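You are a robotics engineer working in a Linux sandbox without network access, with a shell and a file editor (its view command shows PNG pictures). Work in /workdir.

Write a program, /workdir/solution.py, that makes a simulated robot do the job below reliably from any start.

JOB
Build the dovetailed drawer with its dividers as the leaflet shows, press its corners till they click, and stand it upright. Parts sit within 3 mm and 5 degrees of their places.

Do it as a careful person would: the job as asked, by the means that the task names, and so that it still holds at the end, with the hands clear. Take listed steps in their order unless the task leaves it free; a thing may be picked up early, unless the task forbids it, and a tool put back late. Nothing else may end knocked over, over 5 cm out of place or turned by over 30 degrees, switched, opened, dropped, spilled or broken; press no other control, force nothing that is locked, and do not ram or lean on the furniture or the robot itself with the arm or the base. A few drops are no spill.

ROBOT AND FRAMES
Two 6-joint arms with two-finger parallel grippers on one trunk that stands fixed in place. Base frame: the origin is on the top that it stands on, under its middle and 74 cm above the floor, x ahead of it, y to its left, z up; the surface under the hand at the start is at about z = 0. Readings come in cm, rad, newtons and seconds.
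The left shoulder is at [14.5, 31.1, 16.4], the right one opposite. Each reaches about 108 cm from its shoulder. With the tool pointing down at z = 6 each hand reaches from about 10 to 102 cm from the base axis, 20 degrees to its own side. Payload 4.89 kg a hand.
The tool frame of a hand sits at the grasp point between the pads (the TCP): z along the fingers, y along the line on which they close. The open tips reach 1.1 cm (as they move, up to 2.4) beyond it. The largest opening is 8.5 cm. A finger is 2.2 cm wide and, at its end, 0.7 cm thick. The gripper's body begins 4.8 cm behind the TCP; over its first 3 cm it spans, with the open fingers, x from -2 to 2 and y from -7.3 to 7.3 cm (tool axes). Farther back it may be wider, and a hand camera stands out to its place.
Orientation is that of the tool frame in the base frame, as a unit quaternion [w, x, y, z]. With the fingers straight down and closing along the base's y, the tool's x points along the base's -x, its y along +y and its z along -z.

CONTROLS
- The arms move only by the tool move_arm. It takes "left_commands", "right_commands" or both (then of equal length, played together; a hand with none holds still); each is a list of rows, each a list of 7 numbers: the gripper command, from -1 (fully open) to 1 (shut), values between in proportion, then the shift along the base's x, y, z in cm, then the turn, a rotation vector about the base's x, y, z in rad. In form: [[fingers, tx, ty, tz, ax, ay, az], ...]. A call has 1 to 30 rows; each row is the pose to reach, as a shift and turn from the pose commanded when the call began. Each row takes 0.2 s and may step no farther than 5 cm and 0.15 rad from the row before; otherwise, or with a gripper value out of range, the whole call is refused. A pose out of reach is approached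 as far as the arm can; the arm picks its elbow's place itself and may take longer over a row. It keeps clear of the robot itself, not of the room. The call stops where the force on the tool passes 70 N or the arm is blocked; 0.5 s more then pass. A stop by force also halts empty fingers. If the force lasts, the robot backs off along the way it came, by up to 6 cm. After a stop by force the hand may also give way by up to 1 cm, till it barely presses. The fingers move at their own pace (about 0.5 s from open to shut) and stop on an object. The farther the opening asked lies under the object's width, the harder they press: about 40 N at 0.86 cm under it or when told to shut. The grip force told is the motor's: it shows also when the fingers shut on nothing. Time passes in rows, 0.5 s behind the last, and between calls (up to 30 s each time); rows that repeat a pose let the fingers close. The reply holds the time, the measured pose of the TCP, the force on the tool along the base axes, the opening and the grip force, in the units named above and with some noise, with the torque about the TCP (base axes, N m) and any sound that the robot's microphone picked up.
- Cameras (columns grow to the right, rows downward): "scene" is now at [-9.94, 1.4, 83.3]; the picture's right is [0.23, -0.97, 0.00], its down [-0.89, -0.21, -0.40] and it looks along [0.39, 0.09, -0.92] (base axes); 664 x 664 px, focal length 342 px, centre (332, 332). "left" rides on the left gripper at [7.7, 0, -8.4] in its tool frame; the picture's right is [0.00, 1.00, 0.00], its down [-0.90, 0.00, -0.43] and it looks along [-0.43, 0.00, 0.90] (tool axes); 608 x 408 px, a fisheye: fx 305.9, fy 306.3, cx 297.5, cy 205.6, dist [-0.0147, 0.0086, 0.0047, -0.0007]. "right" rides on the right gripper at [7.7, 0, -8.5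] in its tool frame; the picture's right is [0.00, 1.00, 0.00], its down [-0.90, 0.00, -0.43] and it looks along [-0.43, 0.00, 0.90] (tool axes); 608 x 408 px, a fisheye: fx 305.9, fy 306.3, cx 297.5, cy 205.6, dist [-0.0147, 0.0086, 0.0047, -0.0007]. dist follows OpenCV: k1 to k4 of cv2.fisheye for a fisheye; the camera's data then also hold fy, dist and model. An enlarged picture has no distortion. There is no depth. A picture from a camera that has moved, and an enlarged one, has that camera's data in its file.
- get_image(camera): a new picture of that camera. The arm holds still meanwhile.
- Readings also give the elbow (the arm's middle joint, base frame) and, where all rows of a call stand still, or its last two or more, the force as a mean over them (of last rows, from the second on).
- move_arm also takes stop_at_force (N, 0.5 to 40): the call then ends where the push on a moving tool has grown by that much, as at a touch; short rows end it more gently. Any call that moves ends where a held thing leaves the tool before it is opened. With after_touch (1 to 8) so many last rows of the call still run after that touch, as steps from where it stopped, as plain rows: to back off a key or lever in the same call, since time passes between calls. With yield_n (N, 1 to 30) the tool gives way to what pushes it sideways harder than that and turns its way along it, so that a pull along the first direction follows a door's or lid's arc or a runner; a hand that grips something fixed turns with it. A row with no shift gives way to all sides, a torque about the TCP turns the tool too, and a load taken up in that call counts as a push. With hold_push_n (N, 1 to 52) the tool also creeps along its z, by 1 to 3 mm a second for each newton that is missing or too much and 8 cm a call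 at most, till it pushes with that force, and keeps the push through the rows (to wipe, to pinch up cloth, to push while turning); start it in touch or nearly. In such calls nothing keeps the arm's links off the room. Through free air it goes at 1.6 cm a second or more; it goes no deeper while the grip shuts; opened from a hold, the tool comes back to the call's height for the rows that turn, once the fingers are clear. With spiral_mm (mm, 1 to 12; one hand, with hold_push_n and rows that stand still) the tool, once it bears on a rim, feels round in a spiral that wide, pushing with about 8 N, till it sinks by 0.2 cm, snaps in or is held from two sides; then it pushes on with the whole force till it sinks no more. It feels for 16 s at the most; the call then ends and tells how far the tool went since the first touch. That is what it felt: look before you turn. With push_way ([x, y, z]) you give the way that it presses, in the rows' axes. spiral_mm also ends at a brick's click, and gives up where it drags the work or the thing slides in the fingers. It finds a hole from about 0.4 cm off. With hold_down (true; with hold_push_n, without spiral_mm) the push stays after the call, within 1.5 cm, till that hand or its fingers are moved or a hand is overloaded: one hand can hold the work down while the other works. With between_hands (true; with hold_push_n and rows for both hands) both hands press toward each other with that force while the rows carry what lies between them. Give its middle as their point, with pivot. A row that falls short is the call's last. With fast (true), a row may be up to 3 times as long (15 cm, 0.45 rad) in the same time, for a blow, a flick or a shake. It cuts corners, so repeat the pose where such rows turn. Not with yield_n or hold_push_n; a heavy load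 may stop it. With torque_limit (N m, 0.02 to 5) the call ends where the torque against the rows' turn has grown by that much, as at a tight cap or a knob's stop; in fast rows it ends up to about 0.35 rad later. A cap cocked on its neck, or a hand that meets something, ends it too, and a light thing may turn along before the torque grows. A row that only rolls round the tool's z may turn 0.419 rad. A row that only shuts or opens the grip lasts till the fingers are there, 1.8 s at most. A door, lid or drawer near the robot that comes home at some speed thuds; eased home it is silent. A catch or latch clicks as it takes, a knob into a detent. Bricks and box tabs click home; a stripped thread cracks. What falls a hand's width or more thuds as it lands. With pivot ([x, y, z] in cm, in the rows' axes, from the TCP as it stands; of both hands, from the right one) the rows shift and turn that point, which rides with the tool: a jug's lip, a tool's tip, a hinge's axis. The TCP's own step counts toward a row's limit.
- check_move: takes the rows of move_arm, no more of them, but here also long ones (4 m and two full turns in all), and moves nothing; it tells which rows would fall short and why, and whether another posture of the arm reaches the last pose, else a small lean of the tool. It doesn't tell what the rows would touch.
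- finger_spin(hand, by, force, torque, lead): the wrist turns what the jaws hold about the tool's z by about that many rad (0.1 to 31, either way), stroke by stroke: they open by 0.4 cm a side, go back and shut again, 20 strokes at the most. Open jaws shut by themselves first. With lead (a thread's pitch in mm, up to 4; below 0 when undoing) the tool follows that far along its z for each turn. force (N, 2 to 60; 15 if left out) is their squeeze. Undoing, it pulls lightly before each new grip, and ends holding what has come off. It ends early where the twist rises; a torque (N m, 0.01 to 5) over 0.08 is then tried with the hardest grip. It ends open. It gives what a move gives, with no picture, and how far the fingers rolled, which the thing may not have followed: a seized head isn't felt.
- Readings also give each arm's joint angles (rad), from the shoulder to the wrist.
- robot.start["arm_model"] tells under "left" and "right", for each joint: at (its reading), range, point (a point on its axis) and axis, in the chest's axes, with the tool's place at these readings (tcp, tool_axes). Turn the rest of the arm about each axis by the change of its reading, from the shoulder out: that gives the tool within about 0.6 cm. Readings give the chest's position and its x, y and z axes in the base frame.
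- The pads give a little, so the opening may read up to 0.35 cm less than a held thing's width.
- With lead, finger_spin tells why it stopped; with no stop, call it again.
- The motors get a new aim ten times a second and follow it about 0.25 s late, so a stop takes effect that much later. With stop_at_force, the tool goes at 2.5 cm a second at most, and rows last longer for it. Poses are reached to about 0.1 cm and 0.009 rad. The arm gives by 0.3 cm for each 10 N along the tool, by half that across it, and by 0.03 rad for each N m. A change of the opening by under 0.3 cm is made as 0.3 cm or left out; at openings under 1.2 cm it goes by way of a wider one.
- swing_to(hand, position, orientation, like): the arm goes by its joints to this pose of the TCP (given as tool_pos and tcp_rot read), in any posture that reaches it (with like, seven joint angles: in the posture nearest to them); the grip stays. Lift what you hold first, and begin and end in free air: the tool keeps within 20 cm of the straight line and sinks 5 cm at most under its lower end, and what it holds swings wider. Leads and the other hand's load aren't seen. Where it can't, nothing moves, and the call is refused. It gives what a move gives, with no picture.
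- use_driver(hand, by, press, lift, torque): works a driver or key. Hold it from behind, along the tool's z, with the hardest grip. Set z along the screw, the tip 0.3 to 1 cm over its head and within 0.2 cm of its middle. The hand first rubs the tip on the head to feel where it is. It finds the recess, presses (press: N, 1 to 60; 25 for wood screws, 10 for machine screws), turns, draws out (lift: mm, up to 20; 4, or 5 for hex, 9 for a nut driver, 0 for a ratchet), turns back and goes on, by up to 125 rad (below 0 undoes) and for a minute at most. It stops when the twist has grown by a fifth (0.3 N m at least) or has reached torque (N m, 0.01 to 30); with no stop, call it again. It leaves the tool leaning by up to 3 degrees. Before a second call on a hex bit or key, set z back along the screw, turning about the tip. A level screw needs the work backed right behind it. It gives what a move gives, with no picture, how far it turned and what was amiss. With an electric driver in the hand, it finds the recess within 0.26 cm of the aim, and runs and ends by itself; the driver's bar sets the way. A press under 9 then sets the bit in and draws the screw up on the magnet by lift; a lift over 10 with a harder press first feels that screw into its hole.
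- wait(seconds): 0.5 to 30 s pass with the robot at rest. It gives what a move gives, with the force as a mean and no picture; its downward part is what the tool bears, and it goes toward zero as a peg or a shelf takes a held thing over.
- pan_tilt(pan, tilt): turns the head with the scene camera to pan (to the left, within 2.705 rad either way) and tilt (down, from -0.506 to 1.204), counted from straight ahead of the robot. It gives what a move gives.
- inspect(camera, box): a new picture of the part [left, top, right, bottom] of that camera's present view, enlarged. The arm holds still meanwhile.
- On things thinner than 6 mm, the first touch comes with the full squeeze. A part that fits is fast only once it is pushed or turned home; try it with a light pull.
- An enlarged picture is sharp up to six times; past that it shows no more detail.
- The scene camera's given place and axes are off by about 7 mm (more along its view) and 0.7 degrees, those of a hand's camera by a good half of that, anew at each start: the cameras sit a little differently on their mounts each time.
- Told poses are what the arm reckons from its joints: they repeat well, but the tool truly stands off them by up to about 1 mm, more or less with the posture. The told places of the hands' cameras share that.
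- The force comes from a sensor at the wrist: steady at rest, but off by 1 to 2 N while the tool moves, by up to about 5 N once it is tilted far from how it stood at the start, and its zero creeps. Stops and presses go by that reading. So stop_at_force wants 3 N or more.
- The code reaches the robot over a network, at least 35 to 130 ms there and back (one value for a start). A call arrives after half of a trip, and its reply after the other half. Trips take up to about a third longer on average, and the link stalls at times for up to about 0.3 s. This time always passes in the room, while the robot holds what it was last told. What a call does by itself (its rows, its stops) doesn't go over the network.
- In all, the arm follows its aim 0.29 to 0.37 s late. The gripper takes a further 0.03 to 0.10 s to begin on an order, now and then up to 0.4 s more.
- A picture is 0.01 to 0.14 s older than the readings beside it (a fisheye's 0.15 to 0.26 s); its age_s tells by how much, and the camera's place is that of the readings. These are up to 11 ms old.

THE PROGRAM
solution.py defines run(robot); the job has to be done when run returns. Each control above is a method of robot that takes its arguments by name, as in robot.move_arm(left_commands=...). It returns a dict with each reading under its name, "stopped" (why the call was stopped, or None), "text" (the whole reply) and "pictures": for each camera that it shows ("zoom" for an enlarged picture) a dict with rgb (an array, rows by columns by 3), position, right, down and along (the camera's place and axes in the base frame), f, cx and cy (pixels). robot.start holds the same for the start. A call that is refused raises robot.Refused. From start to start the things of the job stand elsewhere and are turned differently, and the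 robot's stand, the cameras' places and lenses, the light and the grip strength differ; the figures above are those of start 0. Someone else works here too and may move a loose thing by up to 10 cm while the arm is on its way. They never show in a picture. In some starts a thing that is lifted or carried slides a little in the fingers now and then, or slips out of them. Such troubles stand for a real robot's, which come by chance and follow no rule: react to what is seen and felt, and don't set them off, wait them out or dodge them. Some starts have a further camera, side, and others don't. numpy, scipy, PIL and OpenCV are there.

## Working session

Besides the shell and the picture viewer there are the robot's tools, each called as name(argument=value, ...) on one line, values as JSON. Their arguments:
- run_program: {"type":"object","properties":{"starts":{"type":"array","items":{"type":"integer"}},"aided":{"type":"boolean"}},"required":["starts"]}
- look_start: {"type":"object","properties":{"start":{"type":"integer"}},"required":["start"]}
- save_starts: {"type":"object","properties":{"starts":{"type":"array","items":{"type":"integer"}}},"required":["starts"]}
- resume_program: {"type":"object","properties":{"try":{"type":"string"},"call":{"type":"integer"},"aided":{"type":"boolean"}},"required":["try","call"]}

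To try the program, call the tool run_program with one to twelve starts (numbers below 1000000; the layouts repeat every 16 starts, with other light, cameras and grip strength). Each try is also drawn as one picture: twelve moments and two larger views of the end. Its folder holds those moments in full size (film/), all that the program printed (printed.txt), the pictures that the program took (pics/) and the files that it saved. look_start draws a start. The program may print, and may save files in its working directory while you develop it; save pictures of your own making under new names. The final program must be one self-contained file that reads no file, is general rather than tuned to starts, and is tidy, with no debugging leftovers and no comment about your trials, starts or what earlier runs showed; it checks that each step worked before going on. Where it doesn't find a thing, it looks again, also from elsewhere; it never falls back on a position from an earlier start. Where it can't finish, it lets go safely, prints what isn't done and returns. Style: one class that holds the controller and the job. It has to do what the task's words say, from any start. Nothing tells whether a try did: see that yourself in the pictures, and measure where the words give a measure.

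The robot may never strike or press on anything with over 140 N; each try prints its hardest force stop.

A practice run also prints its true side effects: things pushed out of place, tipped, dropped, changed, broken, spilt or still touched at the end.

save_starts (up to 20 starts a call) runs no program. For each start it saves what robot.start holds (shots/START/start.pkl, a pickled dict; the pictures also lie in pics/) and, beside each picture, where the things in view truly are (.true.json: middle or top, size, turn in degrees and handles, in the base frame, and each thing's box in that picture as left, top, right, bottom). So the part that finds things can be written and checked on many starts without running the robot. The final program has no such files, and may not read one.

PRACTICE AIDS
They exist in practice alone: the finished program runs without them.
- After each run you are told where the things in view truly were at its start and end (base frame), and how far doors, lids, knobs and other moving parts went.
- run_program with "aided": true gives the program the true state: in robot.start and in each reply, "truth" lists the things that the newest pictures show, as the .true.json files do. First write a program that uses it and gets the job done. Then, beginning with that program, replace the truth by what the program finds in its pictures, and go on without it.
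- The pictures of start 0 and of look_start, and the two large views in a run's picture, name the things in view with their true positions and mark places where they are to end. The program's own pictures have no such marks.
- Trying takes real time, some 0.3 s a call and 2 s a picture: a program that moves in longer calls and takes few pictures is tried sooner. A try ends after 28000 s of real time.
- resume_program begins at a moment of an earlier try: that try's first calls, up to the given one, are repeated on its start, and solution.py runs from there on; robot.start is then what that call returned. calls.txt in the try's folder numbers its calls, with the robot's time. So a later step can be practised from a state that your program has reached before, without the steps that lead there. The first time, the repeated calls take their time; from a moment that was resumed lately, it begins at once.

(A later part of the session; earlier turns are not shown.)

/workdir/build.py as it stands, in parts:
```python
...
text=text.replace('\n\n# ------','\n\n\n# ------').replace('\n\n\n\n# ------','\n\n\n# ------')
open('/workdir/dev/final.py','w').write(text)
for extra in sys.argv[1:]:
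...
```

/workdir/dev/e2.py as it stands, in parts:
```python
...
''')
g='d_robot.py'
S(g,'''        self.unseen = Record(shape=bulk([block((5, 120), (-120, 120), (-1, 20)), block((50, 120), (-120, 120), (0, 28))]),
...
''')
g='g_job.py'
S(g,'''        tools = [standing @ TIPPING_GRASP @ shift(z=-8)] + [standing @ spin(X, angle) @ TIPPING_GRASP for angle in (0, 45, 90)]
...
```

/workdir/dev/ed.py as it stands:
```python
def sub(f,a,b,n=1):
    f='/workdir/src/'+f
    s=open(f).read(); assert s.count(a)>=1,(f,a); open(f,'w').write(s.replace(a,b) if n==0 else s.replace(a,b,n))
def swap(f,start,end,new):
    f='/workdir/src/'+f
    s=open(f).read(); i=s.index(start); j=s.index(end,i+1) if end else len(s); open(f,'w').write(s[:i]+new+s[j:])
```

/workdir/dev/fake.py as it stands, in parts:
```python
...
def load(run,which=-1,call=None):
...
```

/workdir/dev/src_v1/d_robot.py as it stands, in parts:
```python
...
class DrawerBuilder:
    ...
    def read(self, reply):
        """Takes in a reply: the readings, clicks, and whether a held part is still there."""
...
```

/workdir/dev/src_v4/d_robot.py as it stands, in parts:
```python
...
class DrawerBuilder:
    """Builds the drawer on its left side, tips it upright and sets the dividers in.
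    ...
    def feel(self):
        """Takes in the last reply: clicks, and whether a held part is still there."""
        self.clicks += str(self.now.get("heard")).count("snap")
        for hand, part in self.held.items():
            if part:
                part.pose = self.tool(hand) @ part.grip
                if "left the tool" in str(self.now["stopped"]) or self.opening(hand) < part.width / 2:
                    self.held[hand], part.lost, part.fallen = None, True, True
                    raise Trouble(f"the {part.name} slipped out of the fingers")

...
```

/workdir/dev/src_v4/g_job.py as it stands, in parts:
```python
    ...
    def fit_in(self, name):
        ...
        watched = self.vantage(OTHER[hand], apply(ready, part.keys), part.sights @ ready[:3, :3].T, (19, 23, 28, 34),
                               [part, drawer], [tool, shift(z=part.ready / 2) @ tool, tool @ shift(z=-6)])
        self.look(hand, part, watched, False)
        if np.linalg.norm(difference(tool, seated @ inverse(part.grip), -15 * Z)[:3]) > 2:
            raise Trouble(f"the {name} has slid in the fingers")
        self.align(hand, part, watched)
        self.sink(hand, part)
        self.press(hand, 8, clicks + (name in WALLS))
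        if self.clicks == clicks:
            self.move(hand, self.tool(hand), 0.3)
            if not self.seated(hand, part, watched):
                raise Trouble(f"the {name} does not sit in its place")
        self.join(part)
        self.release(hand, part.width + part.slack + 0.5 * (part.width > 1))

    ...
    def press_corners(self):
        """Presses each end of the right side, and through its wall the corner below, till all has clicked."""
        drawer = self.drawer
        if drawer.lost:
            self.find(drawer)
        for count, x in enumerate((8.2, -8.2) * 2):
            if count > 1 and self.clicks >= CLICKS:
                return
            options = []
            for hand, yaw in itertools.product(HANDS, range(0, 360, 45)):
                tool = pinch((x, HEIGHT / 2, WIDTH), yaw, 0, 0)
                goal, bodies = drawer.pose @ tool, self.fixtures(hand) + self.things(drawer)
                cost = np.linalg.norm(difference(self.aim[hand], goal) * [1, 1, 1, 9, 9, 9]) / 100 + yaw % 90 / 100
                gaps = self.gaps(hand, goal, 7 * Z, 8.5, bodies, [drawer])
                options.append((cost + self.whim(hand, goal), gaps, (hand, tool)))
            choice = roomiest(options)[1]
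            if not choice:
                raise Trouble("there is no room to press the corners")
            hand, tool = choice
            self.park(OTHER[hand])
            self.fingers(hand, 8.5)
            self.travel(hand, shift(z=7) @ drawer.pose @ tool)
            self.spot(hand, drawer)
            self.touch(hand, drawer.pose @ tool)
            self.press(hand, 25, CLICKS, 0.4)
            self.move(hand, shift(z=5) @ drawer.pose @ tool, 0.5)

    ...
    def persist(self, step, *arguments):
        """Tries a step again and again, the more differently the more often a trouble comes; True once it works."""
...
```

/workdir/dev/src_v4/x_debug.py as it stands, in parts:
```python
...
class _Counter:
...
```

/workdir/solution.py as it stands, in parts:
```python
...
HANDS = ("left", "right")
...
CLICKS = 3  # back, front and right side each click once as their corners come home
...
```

```bash
cd /workdir; cat src/e_seeing.py
```

```text
    # ------------------------------------------------------------ seeing

    def screens(self, hand, tool):
        """What of the robot may come before this hand's camera, with its tool at this pose."""
        other = OTHER[hand]
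        mine, theirs = self.sections(hand, tool), self.sections(other, self.tool(other))
        links = [arm[name] for arm in (mine, theirs) for name in ("base", "upper", "forearm", "wrist")]
        links.append(theirs["camera"])
        return [Record(balls=np.vstack(links)), Record(shape=gripper(round(self.opening(hand), 1)), pose=tool),
                Record(shape=gripper(round(self.opening(other), 1)), pose=self.tool(other))]

    def view(self, hand, points, margin=10):
        """An enlarged picture of the points by a hand's camera."""
        camera = self.cameras[hand]
        lens, size = camera.lens, np.array(camera.lens["rgb"].shape[1::-1])
        local = apply(inverse(self.tool(hand) @ camera.eye @ camera.pose), points)
        radius = np.hypot(local[:, 0], local[:, 1])
        angle = np.arctan2(radius, local[:, 2])
        bent = angle * np.polyval(list(lens["dist"][::-1]) + [1], angle ** 2) / np.maximum(radius, 1e-9)
        pixels = np.clip(local[:, :2] * bent[:, None] * lens["f"] + [lens["cx"], lens["cy"]], 0, size)
        middle, half = (pixels.max(0) + pixels.min(0)) / 2, np.clip(np.ptp(pixels, axis=0) / 2 + margin, 50, 240)
        box = np.clip([middle - half, middle + half], 0, size).astype(int).ravel().tolist()
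        view = make_view(self.robot.inspect(camera=hand, box=box)["pictures"]["zoom"], camera, 0.01)
        view.screens = self.screens(hand, self.tool(hand))
        return view

    def vantage(self, hand, spots, sights, ranges, watched=(), sweeps=()):
        """Takes the hand to where its camera sees the spots from near one of the directions `sights`, past all
        but the watched things and clear of the other arm's poses `sweeps`; False if there is no such place."""
        middle, arm = spots.mean(0), self.arms[hand]
        self.fingers(hand, 8.5)
        bodies = self.obstacles(hand) + [self.arm_body(OTHER[hand], tool) for tool in sweeps]
        mount, present = inverse(self.cameras[hand].eye), joints_for(arm, self.aim[hand])
        rolls, options, choices = [spin(Z, roll) @ spin(X, -9) for roll in range(0, 360, 45)], [], []
        for azimuth, elevation in itertools.product(range(0, 360, 15), (10, 20, 32, 45, 58, 70, 82)):
            axes = spin(Z, azimuth) @ spin(Y, 90 + elevation)
            angle = np.arccos(np.clip(max(sights @ -axes[:3, 2]), -1, 1))
            for far, roll in itertools.product(ranges if angle < 0.7 else (), rolls):
                eye = pose(middle - far * axes[:3, 2]) @ axes @ roll
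                joints, local = joints_for(arm, eye @ mount), apply(inverse(eye), spots)
                if joints is not None and (abs(local[:, :2]) < local[:, 2:] * [1.0, 0.65]).all():
                    cost = angle + far / 50 + 0.06 * abs(joints - present).max() + self.whim(hand, eye) / 3
                    options.append((cost, eye))
        for cost, eye in sorted(options, key=lambda option: option[0]):
            tool = eye @ mount
            if len(choices) < 80 and tool[2, 3] > 6 and self.room(hand, tool, bodies, 8.5) > 2:
                screens = self.screens(hand, tool) + self.things(*watched)
                covered = np.any([hidden(body, spots, eye[:3, 3]) for body in screens], 0).mean()
                choices.append((cost + 2 * covered, tool))
        for _, tool in sorted(choices, key=lambda choice: choice[0])[:8]:
            path = self.route(hand, tool, 80)
            if path:
                self.play(hand, path)
                return True
        return False

    def overview(self, place, sight=Z):
        """A view from above of the table around a place, by the nearer free hand; none if neither gets there."""
        place = np.r_[place[:2], 0]
        spots = place + block((-11, 0, 11), (-11, 0, 11), [0])
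        for hand in sorted(self.free_hands(), key=lambda hand: np.linalg.norm(self.arms[hand].base - place)):
            self.park(OTHER[hand])
            if self.vantage(hand, spots, unit(np.array([sight])), (46, 50), self.things()):
                return [self.view(hand, place + block((-20, 20), (-20, 20), [0]), 0)]
        return []

    def inside_mat(self, points):
        """How far the points lie inside the mat's outline."""
        return -(self.mat[:, :2] @ np.atleast_2d(points)[:, :2].T + self.mat[:, 2:]).max(0)

    def grounded(self, body):
        """The lift that sets a body on the mat or on the bare table."""
        return shift(z=0.2 * (self.inside_mat(centre(body))[0] > 0) - edge_points(body)[:, 2].min())

    def group(self, part):
        """The part with all that shares a holder with it."""
        return [other for other in self.parts.values() if other is part or part.stand and other.stand == part.stand]

    def locate(self, part, views):
        """Moves a part and its group to where the views show them best; True if that is sure."""
        group = self.group(part)
        whole, known, best, found = together(group), self.things(*group), 0, SAME
        for place, view in candidates(views, whole, known):
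            guess = Record(shape=whole.shape, pose=place)
            far = max(np.linalg.norm(centre(guess) - view.pose[:3, 3]) / 45, 1)
            search([view], guess, slides(0.6 * far, 0.2, 0.02), blur=0.25)
            probes = [Record(shape=body.shape, pose=guess.pose @ body.pose, doubt=[0.5 * far] * 3 + [0.02] * 3)
                      for body in group]
            fit([view], probes, known, far * np.array([0.5, 0.3, 0.2, 0.15]))
            merit = np.mean([probe.share * framed(view, edge_points(probe)).mean() for probe in probes])
            if merit > best:
                best, found = merit, self.grounded(guess) @ guess.pose
        for body in group:
            body.pose, body.merit, body.lost = found @ body.pose, best, best < min(body.sure for body in group)
        return not part.lost

    def retrieve(self, part, place):
        """Looks around a place, from three sides, for a fallen part, however it lies."""
        sights = (0.3, 0.45, 1), (-0.3, 0, 1), (0.3, -0.45, 1)
        views = [view for sight in sights for view in self.overview(place, sight)]
        if part is self.drawer and len(self.members) > 1:
            for angle in (90, 0):
                if part.lost:
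                    part.pose = part.origin @ spin(X, angle)
                    part.fallen = not self.locate(part, views)
        elif len(views) > 1:
            self.pick_out(part, views)

    def pick_out(self, part, views):
        """Moves a part to the pose, resting on the table or on the known things, that the views show best."""
        known, (frame, half), last, best = self.things(part), plank(part.shape), part.pose[:3, :3], 0
        fresh = [unexplained(view, known, part.ruddy) for view in views]
        places = [box @ inverse(frame) @ twin for box in planks(fresh, half, known) for twin in twins(part.shape)]
        for place in [part.origin] + [self.drawer.pose @ seat for seat in part.seats] + places:
            guess = Record(shape=part.shape, pose=place, doubt=[0.5] * 3 + [0.1] * 3)
            fit(views, [guess], known, (0.3, 0.2, 0.15))
            points = as_balls(edge_points(guess))
            sunk = min([points[:, 2].min()] + [np.percentile(clearance(points, body), 10) for body in known])
            unturned = 100 + np.trace(last.T @ place[:3, :3])
            merit = guess.share * search(fresh, guess, np.zeros((1, 6)), known) * unturned
            if guess.share > part.faint and sunk > -0.4 and merit > best:
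                best, part.pose, part.merit = merit, guess.pose, guess.share
                part.lost = guess.share < min(part.sure, 0.55)

    def find(self, part, views=()):
        """Looks for a part in the views, then from above where it seems to be, then from other places.
        A faint find counts once the next look agrees with it."""
        way, places = part.pose[:3, 1], block((26, 48), range(-48, 73, 24), [0])
        if views:
            self.locate(part, views)
        for place in [centre(part)] + sorted(places, key=lambda place: np.linalg.norm(place - centre(part))):
            if not part.lost:
                break
            before, part.merit = centre(part), 0
            self.retrieve(part, place) if part.fallen else self.locate(part, self.overview(place))
            if part.merit > 0.65 * part.sure and np.linalg.norm(centre(part) - before) < 1:
                for body in self.group(part):
                    body.lost = False
        if part.name == "front" and not part.fallen and part.pose[:3, 1] @ way < 0:
            # Face down, the front looks alike both ways round.
            part.pose = slid(part, centre(part), 180)
        if part.lost:
            raise Trouble(f"the {part.name} is nowhere to be seen")

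    def survey(self):
        """Finds the mat by the head camera, and all the things around it by the hands' cameras."""
        for hand in HANDS:
            self.move(hand, shift(z=max(0, 36 - self.aim[hand][2, 3])) @ self.aim[hand], 2.5)
        for hand in HANDS:
            self.park(hand)
        for pan in (0.0, 0.4, -0.4, None):
            scene = make_view(self.robot.get_image(camera="scene")["pictures"]["scene"], Record(pose=SAME), 0.01)
            outline = green_sheet(scene)
            if outline is not None:
                break
            if pan is None:
                raise Trouble("the mat is nowhere to be seen")
            self.now = self.robot.pan_tilt(pan=pan, tilt=1.15)
        middle = np.r_[(outline.min(0) + outline.max(0)) / 2, 0]
        box = project(scene, middle + block((16, 50), (-40, 40), (0, 28)))
        box = np.clip([box.min(0), box.max(0)], 0, scene.mask.shape[::-1]).astype(int).ravel().tolist()
        behind = make_view(self.robot.inspect(camera="scene", box=box)["pictures"]["zoom"], scene.mount, 0.01)
        views = self.overview(middle + 50 * Y) + self.overview(middle + 25 * Y)
        for view in self.overview(middle):
            views.append(view)
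            outline = next(sheet for sheet in (green_sheet(view), outline) if sheet is not None)
        self.mat = ConvexHull(outline).equations
        views += self.overview(middle + (-6, -30, 0)) + self.overview(middle + (17, -32, 0))
        leaflet = self.parts["leaflet"]
        self.find(leaflet, [behind])
        behind.stance.doubt = stance_doubt(1)
        refit(views + [behind], leaflet, (), (1.8, 1.2, 0.7, 0.4), 2)
        for name in ("left side", "back", "rack", "right side", "front", "holder"):
            part = self.parts[name]
            if name == "front":
                like_back = heading(self.parts["back"].pose[:3, 1]) - heading(part.pose[:3, 1])
                part.pose = slid(part, centre(part), like_back)
            self.find(part, views)
        self.unseen = Record(shape=bulk([block((10, 80), (-120, 120), (0, 28))]), pose=shift(x=centre(leaflet)[0]))

    def calibrate(self, hand):
        """Finds how the camera truly sits on the hand, from several views of the left side."""
        side, camera, views = self.drawer, self.cameras[hand], []
        if side.lost:
            self.find(side)
        self.park(OTHER[hand])
        self.fingers(hand, 8.5)
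        before, bodies, taken = side.pose, self.obstacles(hand), [np.zeros(4)]
        stops = []
        for dx, dy, yaw in block((-4, 0, 4, 9), (-10, -5, 0, 5, 10), range(-120, 121, 20)):
            tool = tool_pose(centre(side) + (dx, dy, 21.5), yaw)
            local = apply(inverse(tool @ camera.eye), corners(side))
            if (abs(local[:, :2]) < local[:, 2:] * [0.9, 0.6]).all() and self.room(hand, tool, bodies, 8.5) > 2:
                stops.append((np.r_[dx, dy, 10 * np.cos(np.radians(yaw)), 10 * np.sin(np.radians(yaw))], tool))
        while stops and len(views) < 5:
            stop, tool = stops.pop(np.argmax([np.linalg.norm(stop - taken, axis=1).min() for stop, _ in stops]))
            path = self.route(hand, tool, 80)
            if path:
                self.play(hand, path)
                taken.append(stop)
                view, probe = self.view(hand, corners(side), 25), Record(shape=side.shape, pose=side.pose)
                steps = lattice((E[0], 2, 0.25), (E[1], 2, 0.25), (E[2], 1, 0.5), (E[5], 0.06, 0.02))
                search([view], probe, steps, blur=0.3)
                view.stance.pose = side.pose @ inverse(probe.pose) @ view.stance.pose
                view.stance.doubt = stance_doubt(0.02)
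                views.append(view)
        refit(views, side, (), (0.35, 0.25, 0.15, 0.1, 0.06), 2, mounts=[camera])
        if len(views) < 3 or side.share < side.sure:
            side.pose, side.lost, camera.pose = before, True, SAME
            raise Trouble(f"the {hand} camera could not be calibrated")

    def spot(self, hand, part, wide=True):
        """Pins a resting part down by one picture from where the hand is; it is lost if it is not about there."""
        group, along = self.group(part), lengthwise(part)
        before, whole = [body.pose for body in group], together(group)
        view = self.view(hand, corners(whole if wide else part), 30)
        ways = np.r_[along, 0, 0, 0], np.r_[np.cross(Z, along), 0, 0, 0], E[5]
        if wide:
            search([view], whole, lattice(*zip(ways, (9, 1.8, 0.09), (0.3, 0.3, 0.03))), self.things(*group), 0.3)
            for body in group:
                body.pose = whole.pose @ body.pose
        search([view], part, lattice(*zip(ways, (1.2, 0.5, 0.03), (0.1, 0.1, 0.01))), self.things(), 0.12)
        refit([view], part, self.things(), (0.25, 0.15, 0.1, 0.06))
        if part.share < part.sure * (0.55 if self.setbacks else 0.65) or part.seen < 30:
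            for body, place in zip(group, before):
                body.pose, body.lost = place, True
            raise Trouble(f"the {part.name} is not where it was")

    def glances(self, hand, regions, both):
        """Views of the regions by this hand's camera, whose place counts as true, and by the other's."""
        views = []
        for side, spread in ((hand, 0.02), (OTHER[hand], 0.12))[:1 + both]:
            mine = [self.view(side, points, 5) for points in regions]
            for view in mine:
                view.stance = mine[0].stance
                view.stance.doubt = stance_doubt(spread)
            views += mine
        return views

    def gauge(self, hand, part, views, far, beside=()):
        """Measures how a held part lies, together with the bodies beside it, and so how it has slid in the fingers."""
        bodies, results = [part, *beside], []
        starts = [[body.pose for body in bodies]]
        unslide(views, part, self.tool(hand), beside, far)
        part.doubt = slack_doubt(part.grip)
        for poses in starts + [[body.pose for body in bodies], None]:
            for body, place in zip(bodies, poses or max(results, key=lambda result: result[0])[1]):
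                body.pose = place
            part.told = part.pose
            fit(views, bodies, self.things(), (0.2, 0.12, 0.07, 0.05) if poses else (0.07, 0.05))
            results.append((part.share, [body.pose for body in bodies]))
        if part.share < 0.3:
            part.pose = self.tool(hand) @ part.grip
            raise Trouble(f"the {part.name} is not where it should be in the fingers")
        part.grip = inverse(self.tool(hand)) @ part.pose

    def examine(self, hand, part):
        """Looks at the inner face of a held wall to see on which side its groove runs."""
        inward = unit((centre(self.drawer) - centre(part)) * [1, 1, 0]) + 0.5 * Z
        if self.vantage(OTHER[hand], corners(part), unit(inward[None]), (26, 32, 38), [part]):
            views, shares = self.glances(hand, [corners(part)], True), []
            for twin in twins(part.shape)[::3]:
                probe = Record(shape=part.shape, pose=part.pose @ twin, doubt=slack_doubt(part.grip))
                unslide(views, probe, self.tool(hand), self.things(part), 3.5)
                fit(views, [probe], self.things(part))
                shares.append((probe.share + 0.04 * (twin is SAME), twin))
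            twin = max(shares, key=lambda share: share[0])[1]
            part.grip, part.pose, part.fallen = part.grip @ twin, part.pose @ twin, False
            if twin is not SAME:
                raise Trouble(f"the {part.name} is the wrong way round")

    def look(self, hand, part, watched, close):
        """Measures how the held part lies to the drawer."""
        drawer, before = self.drawer, self.drawer.pose
        keys = apply(shift(z=self.misfit(part)[:, 2].mean()) @ drawer.pose @ part.seat, part.keys)
        cubes = [key + block(*[(-3, 3) if close else (-7, 7)] * 3) for key in keys]
        views = self.glances(hand, cubes if close else [np.vstack(cubes)], watched)
        if not close:
            search(views, drawer, slides(1.2, 0.15, 0.015), self.things(), 0.2)
        refit(views, drawer, self.things(), (0.3, 0.2, 0.12), 0.3)
        if drawer.share < 0.3:
            drawer.pose, drawer.lost = before, True
            raise Trouble("the drawer is not where it was")
        self.gauge(hand, part, views, 1.5 if close else 3.5, [drawer])
        return views

    def seated(self, hand, part, watched):
        """Whether the pictures show the held part in its seat, or there about as clearly as anywhere."""
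        views = self.look(hand, part, watched, False)
        probe = Record(shape=part.shape, pose=self.drawer.pose @ part.seat, doubt=[0.06] * 3 + [0.004] * 3)
        fit(views, [probe], self.things(part), (0.1, 0.07, 0.05))
        return abs(self.misfit(part)).max() < 0.35 or probe.share > 0.85 * part.share
```

```bash
cd /workdir/dev; cat > /tmp/e.py <<'EOF'
import sys; sys.path.insert(0,'/workdir/dev')
from ed import *
sub('d_robot.py','''        """Takes in the last reply: clicks, and whether a held part is still there."""
        self.clicks += str(self.now.get("heard")).count("snap")
''','''        """Takes in the last reply: joints that click home or pop open again, and whether a held part is still there."""
        heard = str(self.now.get("heard"))
        self.clicks += heard.count("snap") - heard.count("pop")
''')
sub('g_job.py','''        """Presses each end of the right side, and through its wall the corner below, till all has clicked."""''',
'''        """Presses the right side down in its middle and at each end, and through the walls the corners below,
        till all has clicked and stays so."""''')
sub('g_job.py','''        for count, x in enumerate((8.2, -8.2) * 2):
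            if count > 1 and self.clicks >= CLICKS:
''','''        for count, x in enumerate((0, 8.2, -8.2) * 3):
            if count > 2 and self.clicks >= CLICKS:
''')
EOF
python3 /tmp/e.py
cat > /workdir/src/x_pop.py <<'EOF'
def run(robot):
    import glob
    b = DrawerBuilder.__new__(DrawerBuilder)
    best = None
    for f in ('055_start113/state_0264', '052_start95/state_0201', '047_start82/state_0205', '047_start86/state_0201'):
        state, done = _pickle.load(open('/workdir/runs/' + f + '.pkl', 'rb'))
        d = sum(np.linalg.norm(np.subtract(state['now'][h + '_tool_pos'], robot.start[h + '_tool_pos'])) for h in HANDS)
        if best is None or d < best[0]: best = d, state, f
    print(best[0], best[2])
    vars(b).update(best[1]); b.robot = _Counter(robot); b.now = robot.start; _S.b = b; _S.done = 0
    b.persist(b.press_corners)
    b.persist(b.stand_upright)
    b.persist(b.let_go)
    _log.flush()
    for line in open('log.txt'):
        if any(w in line for w in ('snap', 'pop', 'pressed', 'TROUBLE')): print(line[:110].rstrip())
EOF
cd /workdir; python3 build.py x_debug x_pop; python3 -c "import ast;ast.parse(open('solution.py').read())"
```

```text
(no output)
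```

resume_program(try="055_start113", call=264)

```text
start 113: the program ran to its end; ended at 797 s after 59 calls; force stops 0; side effects: none; picture: runs/056_start113/film.png
truly, at the start (base frame, cm): left drawer side middle [30.3, -2.9, 0.7], turned 150.0 degrees; drawer bottom middle [60.8, -25.2, 9.9], turned 69.0 degrees; long divider middle [21.0, -24.7, 2.9], turned 19.0 degrees; short divider middle [23.4, -31.9, 2.9], turned 19.0 degrees; long divider middle [22.2, -28.3, 2.9], turned 19.0 degrees; short divider middle [24.6, -35.5, 2.9], turned 19.0 degrees; drawer front middle [21.7, 22.0, 1.5], turned -93.0 degrees; drawer back middle [37.2, 33.0, 0.5], turned -90.0 degrees; right drawer side middle [29.7, 46.4, 0.5], turned 166.0 degrees; bottom holder middle [60.6, -25.1, 1.7], turned -21.0 degrees; drawer leaflet middle [66.7, 7.1, 13.3], turned -88.0 degrees; carpenter pencil middle [70.0, 42.0, 0.4], turned 75.0 degrees; board holder middle [22.8, -30.1, 1.4], turned -71.0 degrees
truly, at the end (base frame, cm): left drawer side middle [31.4, 6.9, 3.0], turned -9.0 degrees; drawer bottom middle [30.2, -2.0, 1.4], turned 171.0 degrees; long divider middle [21.0, -24.7, 2.9], turned 19.0 degrees; short divider middle [23.4, -31.9, 2.9], turned 19.0 degrees; long divider middle [22.2, -28.3, 2.9], turned 19.0 degrees; short divider middle [24.6, -35.5, 2.9], turned 19.0 degrees; drawer front middle [19.5, -0.4, 3.0], turned -9.0 degrees; drawer back middle [39.8, -3.6, 3.0], turned -9.0 degrees; right drawer side middle [28.5, -10.9, 3.0], turned -9.0 degrees
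0.017320508075688405 055_start113/state_0264
[10 t682 c2]    reply snap |
[11 t685 c2] pressed (25, 3, 0.4) force [-1.52  1.55 26.71] clicks 3 z 21.61
[23 t706 c3] pressed (25, 3, 0.4) force [-0.87  0.98 28.54] clicks 3 z 21.60
[35 t728 c3] pressed (25, 3, 0.4) force [-0.95  2.63 27.96] clicks 3 z 21.59
```

```bash
cd /workdir; ls runs | tail -3; grep -n "pop\|(0, 8.2" src/d_robot.py src/g_job.py; tail -20 solution.py
```

```text
055_start106
055_start113
056_start113
src/d_robot.py:50:        """Takes in the last reply: joints that click home or pop open again, and whether a held part is still there."""
src/d_robot.py:52:        self.clicks += heard.count("snap") - heard.count("pop")
src/g_job.py:106:        self.members.append((self.parts.pop(part.name).shape, part.seat))
src/g_job.py:120:        for count, x in enumerate((0, 8.2, -8.2) * 3):
src/g_job.py:253:            steps.pop(0)
    b.build()
    LOG('END')


def run(robot):
    import glob
    b = DrawerBuilder.__new__(DrawerBuilder)
    best = None
    for f in ('055_start113/state_0264', '052_start95/state_0201', '047_start82/state_0205', '047_start86/state_0201'):
        state, done = _pickle.load(open('/workdir/runs/' + f + '.pkl', 'rb'))
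        d = sum(np.linalg.norm(np.subtract(state['now'][h + '_tool_pos'], robot.start[h + '_tool_pos'])) for h in HANDS)
        if best is None or d < best[0]: best = d, state, f
    print(best[0], best[2])
    vars(b).update(best[1]); b.robot = _Counter(robot); b.now = robot.start; _S.b = b; _S.done = 0
    b.persist(b.press_corners)
    b.persist(b.stand_upright)
    b.persist(b.let_go)
    _log.flush()
    for line in open('log.txt'):
        if any(w in line for w in ('snap', 'pop', 'pressed', 'TROUBLE')): print(line[:110].rstrip())
```

resume_program(try="052_start95", call=201)

```text
start 95: the program ran to its end; ended at 633 s after 58 calls; force stops 0; side effects: none; picture: runs/057_start95/film.png
truly, at the start (base frame, cm): left drawer side middle [34.9, -4.2, 0.7], turned -20.0 degrees; drawer bottom middle [48.2, -26.6, 9.9], turned 71.0 degrees; long divider middle [28.9, -25.0, 2.9], turned 10.0 degrees; short divider middle [30.2, -32.5, 2.9], turned 10.0 degrees; long divider middle [29.5, -28.8, 2.9], turned 10.0 degrees; short divider middle [30.8, -36.3, 2.9], turned 10.0 degrees; drawer front middle [34.4, 21.0, 1.5], turned -99.0 degrees; drawer back middle [30.0, 30.5, 0.5], turned -90.0 degrees; right drawer side middle [34.1, 45.7, 0.5], turned -65.0 degrees; bottom holder middle [48.0, -26.5, 1.7], turned -19.0 degrees; drawer leaflet middle [69.5, -7.9, 13.3], turned -89.0 degrees; carpenter pencil middle [70.0, 42.0, 0.4], turned 75.0 degrees; board holder middle [29.8, -30.7, 1.4], turned -80.0 degrees
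truly, at the end (base frame, cm): left drawer side middle [29.8, 5.6, 3.0], turned 1.0 degrees; drawer bottom middle [30.2, -3.3, 1.4], turned 1.0 degrees; long divider middle [28.9, -25.0, 2.9], turned 10.0 degrees; short divider middle [30.2, -32.5, 2.9], turned 10.0 degrees; long divider middle [29.5, -28.8, 2.9], turned 10.0 degrees; short divider middle [30.8, -36.3, 2.9], turned 10.0 degrees; drawer front middle [19.4, -3.6, 3.0], turned 1.0 degrees; drawer back middle [40.0, -3.2, 3.0], turned 1.0 degrees; right drawer side middle [30.2, -12.4, 3.0], turned 1.0 degrees
0.027320508075686416 052_start95/state_0201
[10 t521 c2]    reply snap |
[12 t526 c2] pressed (25, 3, 0.4) force [-1.9   0.99 30.29] clicks 3 z 21.61
[24 t547 c2] pressed (25, 3, 0.4) force [-1.44  0.47 29.36] clicks 3 z 21.59
[35 t567 c3] pressed (25, 3, 0.4) force [-3.85  0.71 25.93] clicks 3 z 21.60
```

resume_program(try="047_start82", call=205)

```text
start 82: the program ran to its end; ended at 615 s after 58 calls; force stops 0; side effects: none; picture: runs/058_start82/film.png
truly, at the start (base frame, cm): left drawer side middle [19.2, 12.4, 0.7], turned 145.0 degrees; drawer bottom middle [53.7, -24.0, 9.9], turned 65.0 degrees; long divider middle [23.3, -14.7, 2.9], turned -27.0 degrees; short divider middle [19.9, -21.5, 2.9], turned -27.0 degrees; long divider middle [21.6, -18.1, 2.9], turned -27.0 degrees; short divider middle [18.2, -24.9, 2.9], turned -27.0 degrees; drawer front middle [29.1, 30.6, 1.5], turned -84.0 degrees; drawer back middle [32.0, 43.9, 0.5], turned -86.0 degrees; right drawer side middle [28.7, 60.7, 0.5], turned 156.0 degrees; drawer leaflet middle [66.2, 19.6, 13.3], turned -87.0 degrees; board holder middle [20.7, -19.8, 1.4], turned -117.0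 degrees; bottom holder middle [53.5, -23.9, 1.7], turned -25.0 degrees
truly, at the end (base frame, cm): left drawer side middle [30.6, 12.7, 3.0], turned 10.0 degrees; drawer bottom middle [32.3, 3.9, 1.4], turned -170.0 degrees; long divider middle [23.3, -14.7, 2.9], turned -27.0 degrees; short divider middle [19.9, -21.5, 2.9], turned -27.0 degrees; long divider middle [21.6, -18.1, 2.9], turned -27.0 degrees; short divider middle [18.2, -24.9, 2.9], turned -27.0 degrees; drawer front middle [21.7, 2.0, 3.0], turned 10.0 degrees; drawer back middle [42.0, 5.6, 3.0], turned 10.0 degrees; right drawer side middle [33.7, -5.0, 3.0], turned 10.0 degrees
0.028284271247460042 047_start82/state_0205
[10 t510 c2]    reply snap |
[12 t515 c2] pressed (25, 3, 0.4) force [-3.05  0.39 27.87] clicks 3 z 21.55
[24 t536 c2] pressed (25, 3, 0.4) force [-3.87  0.01 29.79] clicks 3 z 21.53
[35 t557 c3] pressed (25, 3, 0.4) force [-4.8   1.03 26.43] clicks 3 z 21.57
```

```bash
cd /workdir/dev; cat > /tmp/e.py <<'EOF'
import sys; sys.path.insert(0,'/workdir/dev')
from ed import *
sub('g_job.py','''        if self.clicks == clicks:
''','''        if self.clicks <= clicks:
''')
EOF
python3 /tmp/e.py; cd /workdir; python3 build.py; cd dev; timeout 560 python3 dry.py 0 5 2>&1 | tail -12; cd ..; sed -n 205,211p runs/055_start113/log.txt | cut -c1-200; python3 build.py x_debug; tail -3 solution.py
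```

```text
0 043_start64 True rows 1666 23s site (array([34., 17.]), 10) back (5.7, 5.6, 'second short divider') []
5 042_start37 True rows 1884 21s site (array([28.,  4.]), -10) back (5.6, 5.6, 'first short divider') []
[430 t1030 c162]    reply None | row 13 (right hand): the force on the tool changed by as much as was asked; the comm
[430 t1033 c162] sunk [-0.27  0.03 -0.08 -0.27  0.03 -0.08] force [ 1.5 -0.5 -0.1]
[432 t1036 c162] pressed (8, 3) force [ 2.36 -1.15  9.58] clicks 3 z 6.46 [-0.28  0.05 -0.08 -0.24  0.04 -0.1 ]
[435 t1038 c164] gauge first short divider share 0.52 seen 209 slid 0.31 cm 0.4 deg
[435 t1038 c164] look first short divider close False share 0.52/0.51 misfit [-0.22  0.03 -0.37 -0.21  0.02 -0.35]
[435 t1038 c164] TROUBLE the first short divider does not sit in its place < fit_in < attempt < persist < build < run < <module> < _run_code
[439 t1056 c164] fetched first short divider by right width 0.59 along [ 0.06  0.25 -0.97] place [27.04 -1.5   6.83] along [-0.05 -0.24 -0.97]
    _S.b = b
    b.build()
    LOG('END')
```

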